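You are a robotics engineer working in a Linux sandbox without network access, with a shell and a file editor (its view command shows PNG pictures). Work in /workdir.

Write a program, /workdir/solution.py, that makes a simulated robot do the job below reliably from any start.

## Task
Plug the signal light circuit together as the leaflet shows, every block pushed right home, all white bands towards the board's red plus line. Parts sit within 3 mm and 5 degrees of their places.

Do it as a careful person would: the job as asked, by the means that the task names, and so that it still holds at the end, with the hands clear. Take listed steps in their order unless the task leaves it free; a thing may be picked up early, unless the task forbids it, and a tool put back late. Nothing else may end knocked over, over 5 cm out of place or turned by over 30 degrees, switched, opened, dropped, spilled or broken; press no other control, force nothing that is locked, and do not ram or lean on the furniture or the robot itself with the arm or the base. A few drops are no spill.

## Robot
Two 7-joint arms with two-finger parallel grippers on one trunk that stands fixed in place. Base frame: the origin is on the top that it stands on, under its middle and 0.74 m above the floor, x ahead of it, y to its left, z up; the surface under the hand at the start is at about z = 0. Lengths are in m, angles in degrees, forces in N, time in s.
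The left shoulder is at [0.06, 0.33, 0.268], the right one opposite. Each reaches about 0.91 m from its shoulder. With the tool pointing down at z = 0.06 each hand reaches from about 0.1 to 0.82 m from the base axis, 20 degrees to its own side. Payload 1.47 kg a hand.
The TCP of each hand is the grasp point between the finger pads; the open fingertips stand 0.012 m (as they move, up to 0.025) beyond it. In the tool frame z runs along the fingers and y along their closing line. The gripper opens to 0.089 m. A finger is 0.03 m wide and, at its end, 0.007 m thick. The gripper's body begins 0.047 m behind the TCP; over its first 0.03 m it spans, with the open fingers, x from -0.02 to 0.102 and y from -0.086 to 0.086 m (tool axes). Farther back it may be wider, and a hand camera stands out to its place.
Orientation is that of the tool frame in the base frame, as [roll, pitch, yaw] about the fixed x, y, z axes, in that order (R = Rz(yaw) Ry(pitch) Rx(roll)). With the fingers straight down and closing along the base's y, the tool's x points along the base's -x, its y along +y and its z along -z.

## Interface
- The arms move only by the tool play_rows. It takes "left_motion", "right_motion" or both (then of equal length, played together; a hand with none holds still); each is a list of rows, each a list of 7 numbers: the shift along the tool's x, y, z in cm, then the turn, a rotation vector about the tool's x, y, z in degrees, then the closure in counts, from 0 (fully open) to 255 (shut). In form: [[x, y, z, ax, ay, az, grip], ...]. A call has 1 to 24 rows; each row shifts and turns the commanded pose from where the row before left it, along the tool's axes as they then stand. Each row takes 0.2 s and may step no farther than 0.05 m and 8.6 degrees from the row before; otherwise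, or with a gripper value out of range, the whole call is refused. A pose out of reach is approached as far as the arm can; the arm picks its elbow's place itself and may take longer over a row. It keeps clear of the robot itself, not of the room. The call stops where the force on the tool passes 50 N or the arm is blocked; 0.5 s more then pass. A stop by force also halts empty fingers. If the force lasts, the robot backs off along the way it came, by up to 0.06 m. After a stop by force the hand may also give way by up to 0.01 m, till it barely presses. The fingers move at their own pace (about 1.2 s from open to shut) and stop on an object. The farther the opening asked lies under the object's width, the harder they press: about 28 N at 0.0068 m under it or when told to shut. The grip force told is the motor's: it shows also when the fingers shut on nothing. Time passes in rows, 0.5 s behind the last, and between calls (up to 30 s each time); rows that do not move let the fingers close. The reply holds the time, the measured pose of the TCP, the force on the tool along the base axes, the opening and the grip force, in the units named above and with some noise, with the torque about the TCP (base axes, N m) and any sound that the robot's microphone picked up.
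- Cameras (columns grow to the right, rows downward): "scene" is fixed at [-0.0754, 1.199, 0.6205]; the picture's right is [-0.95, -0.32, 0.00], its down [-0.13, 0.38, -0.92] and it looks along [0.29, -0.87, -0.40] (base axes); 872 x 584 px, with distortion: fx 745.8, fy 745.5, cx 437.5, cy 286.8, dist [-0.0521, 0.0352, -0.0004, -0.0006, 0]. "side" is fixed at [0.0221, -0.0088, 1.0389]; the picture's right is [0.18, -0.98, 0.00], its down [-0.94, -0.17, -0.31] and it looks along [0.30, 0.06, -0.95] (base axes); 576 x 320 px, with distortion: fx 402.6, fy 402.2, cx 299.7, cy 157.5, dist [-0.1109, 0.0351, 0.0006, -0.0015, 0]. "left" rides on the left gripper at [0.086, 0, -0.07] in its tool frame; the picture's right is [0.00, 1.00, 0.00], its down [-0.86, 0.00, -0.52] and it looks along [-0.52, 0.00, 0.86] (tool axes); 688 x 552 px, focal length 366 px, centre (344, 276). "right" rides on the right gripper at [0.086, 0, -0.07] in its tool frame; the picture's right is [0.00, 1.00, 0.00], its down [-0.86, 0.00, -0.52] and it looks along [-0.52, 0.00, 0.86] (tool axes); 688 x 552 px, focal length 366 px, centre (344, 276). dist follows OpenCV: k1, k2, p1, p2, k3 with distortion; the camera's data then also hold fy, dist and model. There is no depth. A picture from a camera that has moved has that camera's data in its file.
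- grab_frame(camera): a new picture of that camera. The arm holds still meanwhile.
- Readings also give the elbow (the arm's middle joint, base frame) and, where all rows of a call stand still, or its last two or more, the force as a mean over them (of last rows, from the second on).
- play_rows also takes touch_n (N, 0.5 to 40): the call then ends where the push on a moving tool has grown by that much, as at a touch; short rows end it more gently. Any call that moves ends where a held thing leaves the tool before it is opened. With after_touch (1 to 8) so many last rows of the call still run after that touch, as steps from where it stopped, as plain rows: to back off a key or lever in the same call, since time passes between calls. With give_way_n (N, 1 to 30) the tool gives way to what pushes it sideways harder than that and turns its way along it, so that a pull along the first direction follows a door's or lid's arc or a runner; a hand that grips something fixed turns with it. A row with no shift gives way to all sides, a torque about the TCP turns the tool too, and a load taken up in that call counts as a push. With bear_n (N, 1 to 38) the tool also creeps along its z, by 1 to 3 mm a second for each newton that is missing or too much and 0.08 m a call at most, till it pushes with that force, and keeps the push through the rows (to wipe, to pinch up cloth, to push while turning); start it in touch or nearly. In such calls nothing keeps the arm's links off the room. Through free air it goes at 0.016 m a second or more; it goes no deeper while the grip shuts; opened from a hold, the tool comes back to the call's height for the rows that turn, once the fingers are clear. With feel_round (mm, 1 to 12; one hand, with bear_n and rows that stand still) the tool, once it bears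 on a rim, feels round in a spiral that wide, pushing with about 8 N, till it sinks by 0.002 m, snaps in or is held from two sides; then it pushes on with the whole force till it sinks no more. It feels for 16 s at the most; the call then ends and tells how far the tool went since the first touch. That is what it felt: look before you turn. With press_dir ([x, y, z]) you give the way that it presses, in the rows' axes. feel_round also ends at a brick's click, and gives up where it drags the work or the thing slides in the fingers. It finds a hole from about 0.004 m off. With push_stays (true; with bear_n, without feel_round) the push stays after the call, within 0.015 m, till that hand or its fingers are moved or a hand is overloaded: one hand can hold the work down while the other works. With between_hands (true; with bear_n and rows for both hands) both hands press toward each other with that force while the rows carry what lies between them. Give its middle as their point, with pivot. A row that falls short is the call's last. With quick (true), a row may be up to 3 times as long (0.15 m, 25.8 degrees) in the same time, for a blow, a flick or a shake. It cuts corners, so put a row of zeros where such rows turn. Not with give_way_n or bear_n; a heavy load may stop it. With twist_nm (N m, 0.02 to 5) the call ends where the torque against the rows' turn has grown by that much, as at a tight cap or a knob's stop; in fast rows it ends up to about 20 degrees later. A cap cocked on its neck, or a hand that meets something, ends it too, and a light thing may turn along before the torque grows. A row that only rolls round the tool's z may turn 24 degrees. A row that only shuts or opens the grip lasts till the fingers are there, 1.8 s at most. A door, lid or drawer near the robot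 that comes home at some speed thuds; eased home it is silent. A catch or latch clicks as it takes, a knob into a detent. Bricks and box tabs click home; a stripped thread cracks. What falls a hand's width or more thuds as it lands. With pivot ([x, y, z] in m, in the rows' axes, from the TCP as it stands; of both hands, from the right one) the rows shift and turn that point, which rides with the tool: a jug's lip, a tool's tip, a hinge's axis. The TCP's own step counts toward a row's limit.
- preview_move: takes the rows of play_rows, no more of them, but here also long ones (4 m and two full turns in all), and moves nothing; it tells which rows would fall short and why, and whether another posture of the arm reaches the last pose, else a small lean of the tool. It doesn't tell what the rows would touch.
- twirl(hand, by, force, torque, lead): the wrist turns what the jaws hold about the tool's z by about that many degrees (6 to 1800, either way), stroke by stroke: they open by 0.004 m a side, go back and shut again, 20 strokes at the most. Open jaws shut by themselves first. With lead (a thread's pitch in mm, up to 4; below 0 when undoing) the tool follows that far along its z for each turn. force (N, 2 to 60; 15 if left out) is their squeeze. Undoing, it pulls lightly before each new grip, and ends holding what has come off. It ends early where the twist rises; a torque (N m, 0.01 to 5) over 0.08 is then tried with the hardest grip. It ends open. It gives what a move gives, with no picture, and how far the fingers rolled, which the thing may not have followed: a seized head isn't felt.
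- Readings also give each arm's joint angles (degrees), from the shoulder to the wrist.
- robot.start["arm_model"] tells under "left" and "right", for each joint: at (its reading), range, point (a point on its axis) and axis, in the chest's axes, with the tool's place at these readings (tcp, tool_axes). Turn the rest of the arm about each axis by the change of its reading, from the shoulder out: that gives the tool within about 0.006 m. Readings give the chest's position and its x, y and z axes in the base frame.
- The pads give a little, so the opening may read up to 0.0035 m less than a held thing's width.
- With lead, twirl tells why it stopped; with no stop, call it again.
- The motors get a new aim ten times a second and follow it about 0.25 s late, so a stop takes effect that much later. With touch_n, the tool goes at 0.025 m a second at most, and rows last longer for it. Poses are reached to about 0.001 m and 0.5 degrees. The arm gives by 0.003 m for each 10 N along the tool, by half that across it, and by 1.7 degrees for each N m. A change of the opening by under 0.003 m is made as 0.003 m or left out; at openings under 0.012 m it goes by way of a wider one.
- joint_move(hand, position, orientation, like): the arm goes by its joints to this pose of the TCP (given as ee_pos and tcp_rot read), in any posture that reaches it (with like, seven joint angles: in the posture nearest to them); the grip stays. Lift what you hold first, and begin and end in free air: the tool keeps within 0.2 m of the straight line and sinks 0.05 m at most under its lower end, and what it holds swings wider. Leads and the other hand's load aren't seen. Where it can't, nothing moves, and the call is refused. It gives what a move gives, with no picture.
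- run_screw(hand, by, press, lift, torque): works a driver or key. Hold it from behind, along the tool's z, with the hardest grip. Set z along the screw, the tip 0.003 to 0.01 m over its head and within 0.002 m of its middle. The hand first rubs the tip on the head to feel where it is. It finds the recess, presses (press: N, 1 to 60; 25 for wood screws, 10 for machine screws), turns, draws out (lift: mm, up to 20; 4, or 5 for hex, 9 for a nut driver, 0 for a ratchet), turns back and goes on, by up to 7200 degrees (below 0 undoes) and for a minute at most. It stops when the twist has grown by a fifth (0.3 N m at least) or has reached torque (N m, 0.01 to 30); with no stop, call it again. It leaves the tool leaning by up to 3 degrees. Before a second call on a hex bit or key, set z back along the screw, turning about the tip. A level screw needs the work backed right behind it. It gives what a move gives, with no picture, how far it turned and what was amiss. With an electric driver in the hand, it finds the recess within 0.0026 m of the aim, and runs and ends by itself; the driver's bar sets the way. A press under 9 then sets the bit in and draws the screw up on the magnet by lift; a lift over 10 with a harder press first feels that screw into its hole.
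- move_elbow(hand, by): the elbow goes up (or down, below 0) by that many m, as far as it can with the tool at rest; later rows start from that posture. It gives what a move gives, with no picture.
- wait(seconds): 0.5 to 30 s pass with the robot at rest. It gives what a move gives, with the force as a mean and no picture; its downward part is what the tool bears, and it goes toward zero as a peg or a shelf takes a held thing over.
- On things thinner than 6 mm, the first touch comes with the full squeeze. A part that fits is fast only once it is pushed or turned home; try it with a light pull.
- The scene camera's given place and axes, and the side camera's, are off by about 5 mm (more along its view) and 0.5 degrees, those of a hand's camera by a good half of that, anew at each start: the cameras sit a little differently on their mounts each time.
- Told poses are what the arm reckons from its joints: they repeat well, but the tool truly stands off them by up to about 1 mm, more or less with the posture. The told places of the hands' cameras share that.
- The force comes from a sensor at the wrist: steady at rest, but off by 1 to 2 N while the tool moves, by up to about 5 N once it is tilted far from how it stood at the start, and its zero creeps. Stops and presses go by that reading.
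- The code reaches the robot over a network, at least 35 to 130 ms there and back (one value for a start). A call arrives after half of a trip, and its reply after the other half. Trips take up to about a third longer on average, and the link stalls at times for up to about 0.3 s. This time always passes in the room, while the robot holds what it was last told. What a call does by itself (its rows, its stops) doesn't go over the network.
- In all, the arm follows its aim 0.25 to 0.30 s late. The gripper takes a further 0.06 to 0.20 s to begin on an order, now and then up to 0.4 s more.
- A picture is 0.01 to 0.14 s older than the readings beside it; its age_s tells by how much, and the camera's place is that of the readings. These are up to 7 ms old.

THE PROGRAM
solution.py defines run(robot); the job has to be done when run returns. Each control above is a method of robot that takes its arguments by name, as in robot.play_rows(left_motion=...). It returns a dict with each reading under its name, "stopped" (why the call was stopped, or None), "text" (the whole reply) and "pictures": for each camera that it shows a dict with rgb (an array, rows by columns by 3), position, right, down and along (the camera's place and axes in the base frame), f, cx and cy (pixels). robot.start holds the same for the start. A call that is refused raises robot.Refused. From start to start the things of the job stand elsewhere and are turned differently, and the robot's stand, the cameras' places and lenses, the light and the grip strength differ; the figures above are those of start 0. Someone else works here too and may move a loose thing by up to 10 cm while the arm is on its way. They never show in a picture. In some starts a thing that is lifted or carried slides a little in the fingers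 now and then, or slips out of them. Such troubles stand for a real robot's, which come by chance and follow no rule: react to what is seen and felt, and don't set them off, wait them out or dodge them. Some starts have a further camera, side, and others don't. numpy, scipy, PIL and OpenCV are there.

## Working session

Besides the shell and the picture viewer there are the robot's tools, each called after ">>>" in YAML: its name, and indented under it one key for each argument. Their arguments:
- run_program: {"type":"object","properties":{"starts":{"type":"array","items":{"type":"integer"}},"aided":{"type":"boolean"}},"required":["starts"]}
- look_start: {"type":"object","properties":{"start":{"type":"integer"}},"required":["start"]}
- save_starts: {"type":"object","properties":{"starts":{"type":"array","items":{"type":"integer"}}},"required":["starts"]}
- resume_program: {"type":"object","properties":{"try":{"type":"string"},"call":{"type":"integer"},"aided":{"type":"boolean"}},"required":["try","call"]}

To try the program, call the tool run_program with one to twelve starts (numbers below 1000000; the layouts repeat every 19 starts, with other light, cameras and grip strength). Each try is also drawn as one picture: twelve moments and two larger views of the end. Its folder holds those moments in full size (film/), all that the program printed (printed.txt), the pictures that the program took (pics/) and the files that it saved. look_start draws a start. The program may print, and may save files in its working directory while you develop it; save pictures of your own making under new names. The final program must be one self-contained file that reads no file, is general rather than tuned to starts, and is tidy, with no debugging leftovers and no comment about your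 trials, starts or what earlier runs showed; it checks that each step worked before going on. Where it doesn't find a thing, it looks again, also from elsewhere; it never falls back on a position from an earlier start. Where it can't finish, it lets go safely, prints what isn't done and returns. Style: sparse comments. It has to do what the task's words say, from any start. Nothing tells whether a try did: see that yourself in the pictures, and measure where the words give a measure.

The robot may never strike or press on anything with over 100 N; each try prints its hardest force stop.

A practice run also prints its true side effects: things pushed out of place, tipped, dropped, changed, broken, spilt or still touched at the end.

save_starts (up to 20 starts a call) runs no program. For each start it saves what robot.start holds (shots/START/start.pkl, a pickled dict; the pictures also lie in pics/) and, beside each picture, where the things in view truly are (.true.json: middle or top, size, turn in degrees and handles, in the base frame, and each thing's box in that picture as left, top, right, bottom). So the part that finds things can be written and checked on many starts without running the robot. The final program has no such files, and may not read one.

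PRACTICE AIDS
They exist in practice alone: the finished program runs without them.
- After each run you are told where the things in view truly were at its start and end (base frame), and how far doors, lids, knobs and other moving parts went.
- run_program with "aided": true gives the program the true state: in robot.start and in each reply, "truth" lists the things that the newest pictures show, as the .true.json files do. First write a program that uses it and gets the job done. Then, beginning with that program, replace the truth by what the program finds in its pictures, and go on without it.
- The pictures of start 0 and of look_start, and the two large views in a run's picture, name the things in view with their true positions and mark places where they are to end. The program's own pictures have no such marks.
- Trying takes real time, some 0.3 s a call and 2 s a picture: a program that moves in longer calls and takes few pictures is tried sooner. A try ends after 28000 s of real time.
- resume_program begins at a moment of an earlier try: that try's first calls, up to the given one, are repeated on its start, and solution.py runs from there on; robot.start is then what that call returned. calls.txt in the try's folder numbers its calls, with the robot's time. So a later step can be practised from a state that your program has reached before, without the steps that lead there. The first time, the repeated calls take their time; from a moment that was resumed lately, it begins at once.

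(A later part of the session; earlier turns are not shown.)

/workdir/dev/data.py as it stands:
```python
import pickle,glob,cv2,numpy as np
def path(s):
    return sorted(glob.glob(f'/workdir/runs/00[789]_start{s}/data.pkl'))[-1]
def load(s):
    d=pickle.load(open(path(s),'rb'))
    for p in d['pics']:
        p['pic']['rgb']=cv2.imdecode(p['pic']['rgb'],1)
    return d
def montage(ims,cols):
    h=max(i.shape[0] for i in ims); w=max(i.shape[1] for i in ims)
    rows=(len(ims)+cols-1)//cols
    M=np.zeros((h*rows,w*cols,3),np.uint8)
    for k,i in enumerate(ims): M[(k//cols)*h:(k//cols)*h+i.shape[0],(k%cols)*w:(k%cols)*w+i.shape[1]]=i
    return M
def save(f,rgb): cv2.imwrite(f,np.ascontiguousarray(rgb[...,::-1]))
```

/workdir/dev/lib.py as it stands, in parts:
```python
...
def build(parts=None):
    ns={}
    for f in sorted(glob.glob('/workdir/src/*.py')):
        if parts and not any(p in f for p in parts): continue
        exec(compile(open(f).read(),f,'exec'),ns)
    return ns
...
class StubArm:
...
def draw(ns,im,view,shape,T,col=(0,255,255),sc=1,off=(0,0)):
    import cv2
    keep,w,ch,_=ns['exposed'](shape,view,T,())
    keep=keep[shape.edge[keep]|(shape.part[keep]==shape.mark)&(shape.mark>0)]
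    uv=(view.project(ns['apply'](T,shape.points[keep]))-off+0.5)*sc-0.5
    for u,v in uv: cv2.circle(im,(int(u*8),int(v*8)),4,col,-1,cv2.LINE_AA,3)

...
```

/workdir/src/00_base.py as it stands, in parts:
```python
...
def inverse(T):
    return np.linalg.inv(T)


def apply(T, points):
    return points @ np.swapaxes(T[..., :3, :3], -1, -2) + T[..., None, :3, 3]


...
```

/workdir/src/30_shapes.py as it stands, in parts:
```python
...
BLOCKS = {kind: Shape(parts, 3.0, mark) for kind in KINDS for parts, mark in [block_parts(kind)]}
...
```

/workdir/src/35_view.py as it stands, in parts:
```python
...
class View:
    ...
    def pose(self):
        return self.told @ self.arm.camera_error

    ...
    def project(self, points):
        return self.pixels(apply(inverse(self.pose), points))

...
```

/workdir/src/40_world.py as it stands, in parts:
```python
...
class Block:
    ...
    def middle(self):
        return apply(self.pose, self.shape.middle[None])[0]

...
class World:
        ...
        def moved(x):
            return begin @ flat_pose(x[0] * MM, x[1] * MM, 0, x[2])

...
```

>>> run_program:
  starts: [3,0]
  aided: true

```text
start 3: the program ran to its end; ended at 477 s after 320 calls; force stops 0; side effects: none; picture: runs/014_start3/film.png
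truly, at the start (base frame, m): plug-in board middle [0.335, -0.03, 0.014], turned -90.0 degrees; battery block middle [0.228, -0.282, 0.01], turned 94.0 degrees; fuse block middle [0.351, 0.248, 0.029], turned -95.0 degrees; link block middle [0.34, -0.293, 0.029], turned -89.0 degrees; green button block middle [0.165, 0.267, 0.011], turned 39.0 degrees; resistor block middle [0.404, 0.179, 0.029], turned -95.0 degrees; green light block middle [0.396, -0.228, 0.033], turned -89.0 degrees; red button block middle [0.398, -0.292, 0.029], turned -89.0 degrees; resistor block middle [0.147, -0.221, 0.011], turned 94.0 degrees; red light block middle [0.22, 0.171, 0.011], turned 105.0 degrees; yellow button block middle [0.338, -0.229, 0.029], turned -89.0 degrees; resistor block middle [0.346, 0.184, 0.029], turned -95.0 degrees; yellow light block middle [0.409, 0.243, 0.033], turned 85.0 degrees; blue block rack middle [0.339, -0.261, 0.011], turned -89.0 degrees; signal circuit leaflet middle [0.598, -0.046, 0.133], turned -90.0 degrees; black block rack middle [0.349, 0.216, 0.011], turned -95.0 degrees
truly, at the end (base frame, m): plug-in board middle [0.335, -0.03, 0.014], turned -90.0 degrees; battery block middle [0.228, -0.282, 0.01], turned 94.0 degrees; fuse block middle [0.351, 0.248, 0.029], turned -95.0 degrees; link block middle [0.34, -0.293, 0.029], turned -89.0 degrees; green button block middle [0.165, 0.267, 0.011], turned 39.0 degrees; resistor block middle [0.404, 0.179, 0.029], turned -95.0 degrees; green light block middle [0.391, 0.033, 0.039], turned 46.0 degrees; red button block middle [0.398, -0.292, 0.029], turned -89.0 degrees; resistor block middle [0.147, -0.221, 0.011], turned 94.0 degrees; red light block middle [0.22, 0.171,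 0.011], turned 105.0 degrees; yellow button block middle [0.338, -0.229, 0.029], turned -89.0 degrees; resistor block middle [0.346, 0.184, 0.029], turned -95.0 degrees; yellow light block middle [0.409, 0.243, 0.033], turned 85.0 degrees; signal circuit leaflet middle [0.598, -0.046, 0.133], turned -90.0 degrees; black block rack middle [0.349, 0.216, 0.011], turned -95.0 degrees; blue block rack middle [0.339, -0.261, 0.011], turned -89.0 degrees
Starting afresh: the pins of the green light did not find their holes.
Starting afresh: the pins of the green light did not find their holes.
Starting afresh: the pins of the green light did not find their holes.
Starting afresh: the green light is not where it was.
Starting afresh: the green light is not where it was.
Starting afresh: the green light is not where it was.
Not done: the green light.

start 0: the program ran to its end; ended at 435 s after 297 calls; force stops 0; side effects: signal resistor2 is still touched; picture: runs/014_start0/film.png
truly, at the start (base frame, m): plug-in board middle [0.365, 0.12, 0.014], turned -94.0 degrees; battery block middle [0.261, -0.17, 0.047], turned -89.0 degrees; fuse block middle [0.335, 0.397, 0.029], turned -90.0 degrees; link block middle [0.358, -0.22, 0.011], turned 110.0 degrees; green button block middle [0.277, 0.397, 0.029], turned -90.0 degrees; resistor block middle [0.393, 0.333, 0.029], turned -90.0 degrees; green light block middle [0.376, -0.104, 0.033], turned -89.0 degrees; red button block middle [0.45, -0.186, 0.011], turned -55.0 degrees; resistor block middle [0.23, -0.041, 0.011], turned -129.0 degrees; red light block middle [0.212, 0.338, 0.011], turned -117.0 degrees; yellow button block middle [0.318, -0.105, 0.029], turned -89.0 degrees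; resistor block middle [0.335, 0.333, 0.029], turned -90.0 degrees; yellow light block middle [0.483, 0.402, 0.011], turned -27.0 degrees; black block rack middle [0.335, 0.365, 0.011], turned -90.0 degrees; signal circuit leaflet middle [0.598, 0.066, 0.133], turned -92.0 degrees; blue block rack middle [0.318, -0.137, 0.011], turned -89.0 degrees
truly, at the end (base frame, m): plug-in board middle [0.365, 0.12, 0.014], turned -94.0 degrees; battery block middle [0.261, -0.17, 0.047], turned -89.0 degrees; fuse block middle [0.335, 0.397, 0.029], turned -90.0 degrees; link block middle [0.358, -0.22, 0.011], turned 110.0 degrees; green button block middle [0.277, 0.397, 0.029], turned -90.0 degrees; resistor block middle [0.218, 0.148, 0.011], turned -75.0 degrees; green light block middle [0.419, 0.143, 0.039], turned -94.0 degrees; red button block middle [0.45, -0.186, 0.011], turned -55.0 degrees; resistor block middle [0.23, -0.041, 0.011], turned -129.0 degrees; red light block middle [0.212, 0.338, 0.011], turned -117.0 degrees; yellow button block middle [0.318, -0.105, 0.029], turned -89.0 degrees; resistor block middle [0.384, 0.17, 0.211], turned 82.0 degrees; yellow light block middle [0.483, 0.402, 0.011], turned -27.0 degrees; blue block rack middle [0.318, -0.137, 0.011], turned -89.0 degrees; signal circuit leaflet middle [0.598, 0.066, 0.133], turned -92.0 degrees; black block rack middle [0.335, 0.365, 0.011], turned -90.0 degrees
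Starting afresh: the pins of the resistor did not find their holes.
Starting afresh: the pins of the resistor did not find their holes.
Starting afresh: the pins of the resistor did not find their holes.
Starting afresh: the pins of the resistor did not find their holes.
Starting afresh: the pins of the resistor did not find their holes.
Not done: the resistor.
```

```bash
cd /workdir && grep -n -m1 'take' runs/014_start3/log.txt; sed -n '/ take /,$p' runs/014_start3/log.txt | head -42 | cut -c1-330; grep -h 'hold\|board\|again\|home\|TROUBLE\|END' runs/014_start0/log.txt | cut -c1-150
```

```text
23:  47   64.4 take right green light plug c0.6 at [ 0.3958 -0.228   0.033 ]
  47   64.4 take right green light plug c0.6 at [ 0.3958 -0.228   0.033 ]
  48   73.5   rows right 1 [0. 0. 0. 0. 0. 0.] 160 {} -> [0.3439, -0.0446, 0.1452] [-0.2, 0.3, 0.1] 0.0332 
  49   76.1   joint right [ 0.396 -0.228  0.125] [ 17 -14   0 150   0  44  15] off 3.0 0.0332 
  51   77.1  again 14 green light True [-0.1 -0.1 -0.   0.   0.   0.2] e0.64 b0.88 m0.87 s1.00
  52   79.6   rows right 2 [-0.01 -0.01  4.37 -0.   -0.   -0.24] 160 {'touch_n': 6} -> [0.3957, -0.2283, 0.0805] [-0.2, -0.1, 0.0] 0.0332 
  53   80.4   rows right 1 [ 0.01 -0.03 -0.04  0.    0.    0.  ] 160 {} -> [0.3959, -0.2282, 0.0809] [-0.1, -0.1, 0.2] 0.0332 
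  54   82.2   rows right 3 [0. 0. 3. 0. 0. 0.] 160 {'touch_n': 6} -> [0.3958, -0.228, 0.0513] [-0.2, -0.1, 0.0] 0.0332 
  55   83.4   rows right 1 [0. 0. 0. 0. 0. 0.] 255 {} -> [0.3957, -0.228, 0.0512] [-0.1, 0.1, 0.1] 0.0212 
  56   85.3   rows right 7 [-0.    0.   -9.05  0.    0.    0.  ] 255 {} -> [0.3955, -0.2276, 0.1421] [-0.2, 0.1, -0.2] 0.0208 
  56   85.3 plug right 
  57   87.5   joint right [ 0.387 -0.004  0.142] [ 45   5   0 126   0  49  45] off 1.0 0.0208 
  59   88.6  hold right [15] [ 0.  -2.6 -3.3 -1.5 -0.  -0. ] e0.63 b0.52 m0.52 s0.69
  59   88.6  board 15 True [-0.4 -0.3  0.   0.   0.  -0.1]
  60   92.7   rows right 3 [ 0.07 -0.04  6.33 -0.    1.48  0.05] 255 {'touch_n': 6} -> [0.3884, -0.0035, 0.0787] [-0.2, -0.1, -0.1] 0.0208 
  61   94.1   rows right 4 [-0.03  0.    1.    0.    0.    0.  ] 255 {'touch_n': 8} -> [0.3891, -0.0027, 0.0724] [-1.5, -1.6, 6.6] 0.0208 
  62   95.9   rows right 6 [ 0.21 -0.   -7.66  0.    0.    0.  ] 255 {} -> [0.3884, -0.0037, 0.1454] [-0.2, 0.0, -0.3] 0.0208 
  62   95.9 TROUBLE plug the pins of the green light did not find their holes
  62   95.9 recover
  63   97.0 survey green light
  64   98.4   joint right [ 0.378 -0.163  0.19 ] [ 16 -22  12 145   4  53  46] off 0.0 0.0208 
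  65  105.1   joint left [0.256 0.1   0.22 ] [  42  -23    0  140   11   75 -142] off 2.0 0.0888 
  68  107.8   joint left [0.256 0.32  0.22 ] [  34  -49  -26  152  -14   88 -159] off 0.0 0.0888 
  71  110.5   joint left [0.416 0.32  0.22 ] [  60  -16  -54  126  -11   79 -168] off 1.0 0.0888 
  74  113.3   joint left [0.416 0.1   0.22 ] [  35    2   -6  114    8   77 -154] off 7.0 0.0888 
  77  119.0   joint right [ 0.255 -0.1    0.22 ] [  42  -24    0  140   11   75 -142] off 2.0 0.0208 
  80  121.4   joint right [ 0.255 -0.32   0.22 ] [  32  -48  -24  152  -13   88 -160] off 0.0 0.0208 
  83  124.8   joint right [ 0.415 -0.32   0.22 ] [  59  -16  -53  126  -11   79 -168] off 2.0 0.0208 
  86  127.3   joint left [0.232 0.203 0.237] [  30  -21   -3  137    8   98 -154] off 1.0 0.0888 
  87  129.8   joint right [ 0.415 -0.1    0.22 ] [  36    2   -7  114    8   77 -154] off 12.0 0.0208 
  89  130.8  board 16 True [ 1.7 -0.1  0.   0.   0.  -0.1]
  89  130.8 plug right 
  90  144.2   joint right [ 0.389 -0.004  0.145] [ 46   4  -1 127  -1  48  46] off 2.0 0.0208 
  92  145.2  hold right [24] [ 0.  -0.5 -2.  -0.6  0.  -0. ] e0.65 b0.49 m0.49 s0.71
  92  145.2  board 24 True [-0.4 -0.4  0.   0.   0.  -0. ]
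  93  149.4   rows right 3 [-0.23 -0.03  6.45 -0.    0.58  0.02] 255 {'touch_n': 6} -> [0.3892, -0.0033, 0.0807] [0.1, 0.2, 0.1] 0.0208 
  94  150.2   rows right 1 [-0.04  0.03 -0.    0.    0.    0.  ] 255 {} -> [0.3881, -0.004, 0.0804] [0.1, 0.4, 0.0] 0.0208 
  95  151.0   rows right 1 [ 0.05 -0.02 -0.02  0.    0.    0.  ] 255 {} -> [0.3893, -0.0033, 0.0817] [-0.1, 0.3, 0.0] 0.0208 
  96  152.3   rows right 4 [-0.04  0.    1.    0.    0.    0.  ] 255 {'touch_n': 8} -> [0.3896, -0.0028, 0.0743] [-1.2, -1.3, 6.5] 0.0208 
  97  154.3   rows right 6 [ 0.29 -0.   -7.63  0.    0.    0.  ] 255 {} -> [0.3896, -0.0036, 0.1477] [0.0, 0.3, -0.1] 0.0208 
  97  154.3 TROUBLE plug the pins of the green light did not find their holes
  97  154.3 recover
  98  155.3 survey green light
  47   67.7  board 0 True [-0.  0.  0.  0.  0. -0.]
  51   81.0  again 14 green light True [ 0.2  0.6 -0.   0.   0.  -0.1] e0.63 b0.93 m0.92 s1.00
  58   93.3  hold right [15] [-0.   0.5  0.   0.  -0.   0. ] e0.51 b0.81 m0.80 s0.67
  58   93.3  board 15 True [0.4 0.4 0.  0.  0.  0.1]
  62   99.8 push_home right  
  67  107.0  home [16] green light True z-0.8 e0.48 b0.94 m0.93 s1.00
  71  114.4  again 17 resistor True [-0.9  0.4  0.   0.   0.   1.3] e0.70 b0.78 m0.60 s1.00
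  82  129.7  hold left [18] [-0.   0.   2.4  5.9  0.   0. ] e0.41 b0.66 m0.51 s0.68
  82  129.7  board 18 True [-0.5 -0.4  0.   0.   0.  -0.1]
  87  137.9 TROUBLE plug the pins of the resistor did not find their holes
 116  172.1  board 19 True [ 2.  -0.1  0.   0.   0.  -0.1]
 149  218.5  board 27 True [ 2.4  0.2  0.   0.   0.  -0. ]
 153  233.7  again 35 resistor True [-0.4 -0.1  0.   0.   0.   0.1] e0.71 b0.80 m0.60 s1.00
 162  248.2  hold left [36] [ 0.   3.  -3.3 -1.1  0.  -0. ] e0.56 b0.68 m0.57 s0.70
 162  248.2  board 36 True [-0.2 -0.1  0.   0.   0.  -0.1]
 167  256.8 TROUBLE plug the pins of the resistor did not find their holes
 194  285.4  board 37 True [ 2.1 -0.1  0.   0.   0.  -0. ]
 197  296.0  hold left [45] [-0.   0.2  0.   0.   0.   0. ] e0.56 b0.68 m0.58 s0.70
 197  296.0  board 45 True [-0.4 -0.   0.   0.   0.  -0. ]
 200  302.8 TROUBLE plug the pins of the resistor did not find their holes
 227  332.6  board 46 True [ 2.1  0.   0.   0.   0.  -0. ]
 230  346.4  hold left [54] [-0.   0.1  0.   0.   0.   0. ] e0.39 b0.57 m0.55 s0.70
 230  346.4  board 54 True [-0.2 -0.   0.   0.   0.  -0.1]
 235  355.7 TROUBLE plug the pins of the resistor did not find their holes
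 262  387.0  board 55 True [2.  0.1 0.  0.  0.  0. ]
 265  397.6  hold left [63] [ 0.   0.2  0.   0.   0.  -0. ] e0.56 b0.65 m0.52 s0.70
 265  397.6  board 63 True [-0.1  0.1  0.   0.   0.  -0. ]
 270  406.1 TROUBLE plug the pins of the resistor did not find their holes
 297  434.5  board 64 True [ 2.2  0.   0.   0.   0.  -0.1]
 297  434.5 END real 674
```

```bash
cd /workdir && cat >> dev/lib.py <<'EOF'

def records(run):
    out=[]
    with open(glob.glob(f'/workdir/runs/{run}*/views.pkl')[0],'rb') as f:
        while True:
            try: out.append(pickle.load(f))
            except (EOFError,pickle.UnpicklingError): return out
def revive(ns,r):
    import cv2
    arms={}
    for h,d in r['arms'].items():
        a=arms[h]=StubArm(h); a.__dict__.update(d)
    a=arms[r['hand']]; o=arms['left' if r['hand']=='right' else 'right']
    v=ns['View'](dict(rgb=cv2.imdecode(r['png'],1),f=r['f'],cx=r['centre'][0]+0.5,cy=r['centre'][1]+0.5),a,[b.moved(o.pose) for b in ns['gripper_boxes'](o.width)])
    v.rgb=v.picture
    w=ns['World'](); w.fixtures,w.leaflet=r['fixtures'],r['leaflet']
    for k,T,slot in r['blocks']:
        b=ns['Block'](k,T); b.slot=slot; w.blocks.append(b)
    return v,w,arms
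def crop(ns,v,shape,Ts,r=60,sc=4,gamma=0.7,text=''):
    import cv2
    c=v.project(ns['apply'](Ts[0],shape.middle[None]))[0].astype(int)
    c=np.clip(c,0,(v.width,v.height))
    im=cv2.copyMakeBorder(v.rgb,r,r,r,r,0)[c[1]:c[1]+2*r,c[0]:c[0]+2*r]
    im=cv2.resize((255*(im/255.)**gamma).astype(np.uint8),None,fx=sc,fy=sc,interpolation=cv2.INTER_CUBIC)
    for T,col in zip(Ts,((0,255,255),(255,0,255),(255,255,0))): draw(ns,im,v,shape,T,col,sc,c-r)
    cv2.putText(im,text,(3,14),0,0.45,(255,0,0),1)
    return im
EOF
cat > dev/v_hold.py <<'EOF'
import sys; sys.path.insert(0,'/workdir/dev')
from lib import *
import data
ns=build(); globals().update(ns)
ims=[]
for spec in sys.argv[1:]:
    run,idx=spec.split(':'); R=records(run)
    for i in map(int,idx.split(',')):
        v,w,arms=revive(ns,R[i]); a=next(a for a in arms.values() if a.kind)
        ims.append(crop(ns,v,BLOCKS[a.kind],[a.pose@a.hold],r=95,sc=3,text=f'{run} {i}'))
data.save('/tmp/m.png',data.montage(ims,3))
EOF
python3 dev/v_hold.py 014_start3:15 014_start0:15,18,36; grep -n 'left the\|slip\|heard\|stopped' runs/014_start0/log.txt | cut -c1-420 | head
```

```text
40:  63  101.9   rows right 7 [0.   0.   1.93 0.   0.   0.  ] 255 {'touch_n': 22} -> [0.4195, 0.1425, 0.0573] [-5.0, -8.4, 18.5] 0.0209 heard: snap
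64:  86  136.2   rows left 4 [-0.1  0.   1.   0.   0.   0. ] 255 {'touch_n': 8} -> [0.362, 0.1469, 0.0714] [-0.7, 0.1, 0.7] 0.0209 stopped in row 3 (left hand): the force on the tool changed by as much as was asked; the commanded pose now lies on the row's line, as far along as the tool got
85: 118  185.0   rows left 10 [-0.99  0.    9.91  0.    0.    0.  ] 255 {'touch_n': 4} -> [0.214, 0.1805, 0.0445] [-0.6, 0.8, 1.5] 0.0209 stopped in row 10 (left hand): the force on the tool changed by as much as was asked; the commanded pose now lies on the row's line, as far along as the tool got
120: 166  255.0   rows left 4 [0.02 0.   1.   0.   0.   0.  ] 255 {'touch_n': 8} -> [0.3632, 0.1461, 0.0719] [0.0, 0.4, 0.6] 0.0209 stopped in row 4 (left hand): the force on the tool changed by as much as was asked; the commanded pose now lies on the row's line, as far along as the tool got
141: 199  301.2   rows left 4 [0.02 0.   1.   0.   0.   0.  ] 255 {'touch_n': 8} -> [0.3643, 0.1461, 0.0712] [1.0, 0.3, 0.4] 0.0209 stopped in row 4 (left hand): the force on the tool changed by as much as was asked; the commanded pose now lies on the row's line, as far along as the tool got
164: 234  353.3   rows left 4 [0.02 0.   1.   0.   0.   0.  ] 255 {'touch_n': 8} -> [0.3689, 0.1459, 0.0715] [-0.4, 0.3, 0.8] 0.0209 stopped in row 4 (left hand): the force on the tool changed by as much as was asked; the commanded pose now lies on the row's line, as far along as the tool got
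187: 269  404.4   rows left 4 [0.02 0.   1.   0.   0.   0.  ] 255 {'touch_n': 8} -> [0.3628, 0.1464, 0.0715] [-0.3, 0.7, 1.0] 0.0209 stopped in row 4 (left hand): the force on the tool changed by as much as was asked; the commanded pose now lies on the row's line, as far along as the tool got
```

View /tmp/m.png

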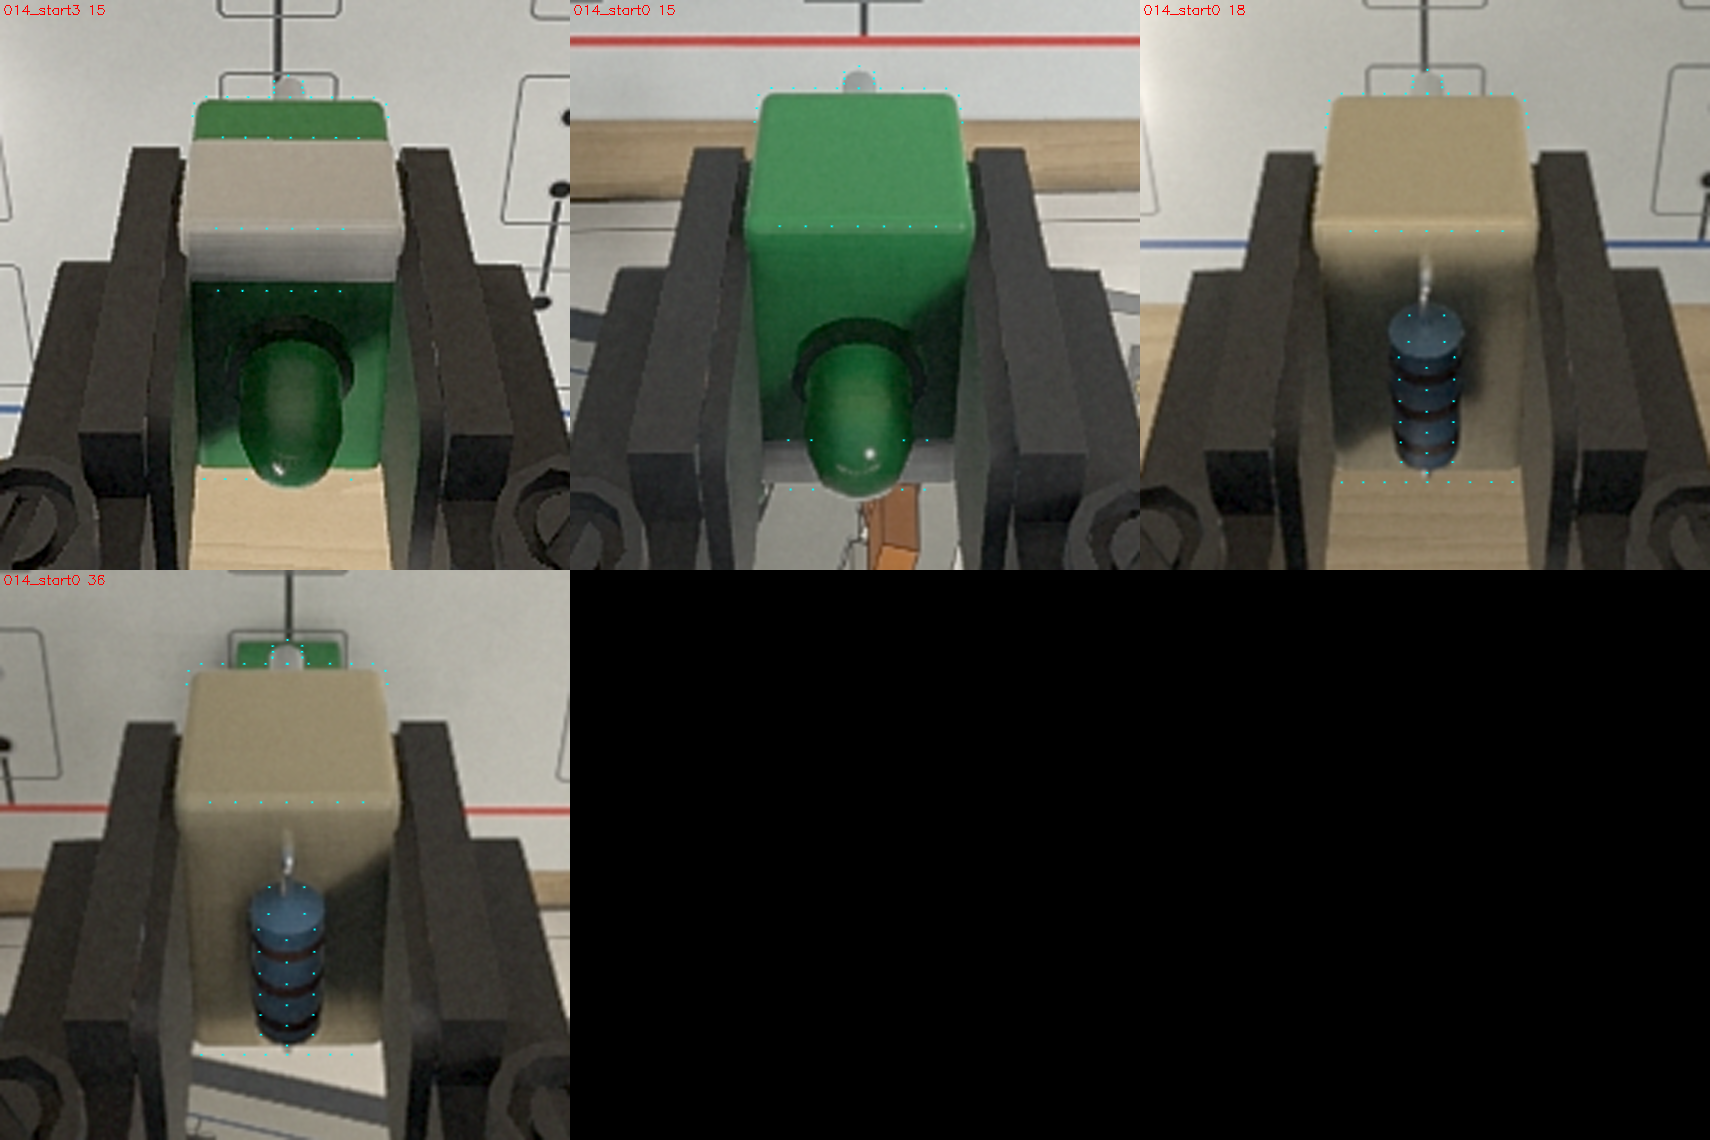

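```bash
cd /workdir && grep -v '  joint\|  rows' runs/014_start3/log.txt | sed -n '8,60p' | cut -c1-170; grep -n 'stopped\|heard' runs/014_start3/log.txt | cut -c1-300
```

```text
  59   88.6  board 15 True [-0.4 -0.3  0.   0.   0.  -0.1]
  62   95.9 TROUBLE plug the pins of the green light did not find their holes
  62   95.9 recover
  63   97.0 survey green light
  89  130.8  board 16 True [ 1.7 -0.1  0.   0.   0.  -0.1]
  89  130.8 plug right 
  92  145.2  hold right [24] [ 0.  -0.5 -2.  -0.6  0.  -0. ] e0.65 b0.49 m0.49 s0.71
  92  145.2  board 24 True [-0.4 -0.4  0.   0.   0.  -0. ]
  97  154.3 TROUBLE plug the pins of the green light did not find their holes
  97  154.3 recover
  98  155.3 survey green light
 124  183.2  board 25 True [ 1.8 -0.1  0.   0.   0.  -0. ]
 124  183.2 plug right 
 127  198.0  hold right [33] [-0.  -0.2 -2.4  0.5 -0.   0. ] e0.69 b0.52 m0.52 s0.72
 127  198.0  board 33 True [-0.5 -0.4  0.   0.   0.  -0.1]
 130  205.4 TROUBLE plug the pins of the green light did not find their holes
 130  205.4 recover
 131  206.4 survey green light
 157  235.0  board 34 True [ 2.3 -0.4  0.   0.   0.  -0.3]
 157  235.0 plug right 
 160  251.8  hold right [42] [-0.   1.1 -7.7 -1.9  0.  -0. ] e0.72 b0.41 m0.42 s0.77
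 160  251.8  board 42 True [-0.3 -0.6  0.   0.   0.  -0. ]
 162  256.4 push_home right  
 168  264.0  home [43] green light False z-1.3 e0.18 b0.00 m0.02 s0.96
 168  264.0 press_again green light
 168  264.0 take left green light plug c0.5 at [ 0.3867 -0.0037  0.039 ]
 173  271.2  again 44 green light False [ 0.  0.  0.  0.  0. -0.] e0.12 b0.00 m0.01 s1.00
 173  271.2 TROUBLE take the green light is not where it was
 173  271.2 recover
 174  272.5 survey green light
 201  304.1  board 45 True [ 1.9 -0.2  0.   0.   0.  -0.1]
 241  368.1 press_again green light
 241  368.1 take right green light plug c0.8 at [ 0.3872 -0.004   0.039 ]
 245  373.2  again 65 green light False [ 0. -0.  0.  0.  0. -0.] e0.31 b0.00 m0.01 s1.00
 245  373.2 TROUBLE take the green light is not where it was
 245  373.2 recover
 246  374.5 survey green light
 273  402.5  board 66 True [ 2.1 -0.2  0.   0.   0.  -0.1]
 313  465.9 press_again green light
 313  465.9 take left green light plug c0.9 at [ 0.3873 -0.0039  0.039 ]
 319  475.8  again 86 green light False [ 0.  0.  0.  0.  0. -0.] e0.10 b0.00 m0.01 s0.98
 319  475.8 TROUBLE take the green light is not where it was
 319  475.8 recover
 320  477.0 END real 688
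81: 129  203.8   rows right 4 [-0.03  0.    1.    0.    0.    0.  ] 255 {'touch_n': 8} -> [0.389, -0.0031, 0.0787] [-0.1, -0.2, 0.7] 0.0208 stopped in row 4 (right hand): the force on the tool changed by as much as was asked; the commanded pose now lies on the row's line, as far along as the tool go
104: 163  258.2   rows right 7 [-0.12  0.    1.98  0.    0.    0.  ] 255 {'touch_n': 22} -> [0.3891, -0.0012, 0.0825] [-0.1, 0.1, 0.3] 0.0212 stopped in row 6 (right hand): the force on the tool changed by as much as was asked; the commanded pose now lies on the row's line, as far along as the tool 
105: 164  260.2   rows right 8 [-0.14  0.    2.25  0.    0.    0.  ] 255 {'touch_n': 32} -> [0.3892, -0.0009, 0.0814] [-0.1, 0.0, 0.9] 0.0216 stopped in row 7 (right hand): the force on the tool changed by as much as was asked; the commanded pose now lies on the row's line, as far along as the tool 
```

```bash
cd /workdir && cat > dev/v_tmp.py <<'EOF'
import sys; sys.path.insert(0,'/workdir/dev')
from lib import *
import data
ns=build(); globals().update(ns)
ims=[]
R=records('014_start3'); H=R[15]['arms']['right']['hold']
for i in (15,20,22,24,29,31,33,38,40,42):
    v,w,arms=revive(ns,R[i]); a=arms['right']
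    t=[t['centre'] for t in R[i]['truth'] if 'green light' in t['name']]
    rel=apply(inverse(a.pose),np.array(t))[0]*1000 if t else None
    print(i,R[i]['hand'],rel and rel.round(1) if rel is None else rel.round(1))
    if R[i]['hand']=='right': ims.append(crop(ns,v,BLOCKS[a.kind],[a.pose@H],r=90,sc=2,text=f'{i}'))
data.save('/tmp/m.png',data.montage(ims,5))
EOF
python3 dev/v_tmp.py
```

```text
15 right [ 0.7  0.2 18.1]
20 right [ 0.7  0.2 20.5]
22 right [-0.1  0.2 20.9]
24 right [-0.5 -0.4 20.5]
29 right [-0.4  0.  20.3]
31 right [ 0.   0.  20.9]
33 right [-0.3  0.3 23.3]
38 right [ 1.4 -0.1 30.3]
40 right [ 0.9  0.2 29.8]
42 right [ 1.3 -0.3 29.7]
```

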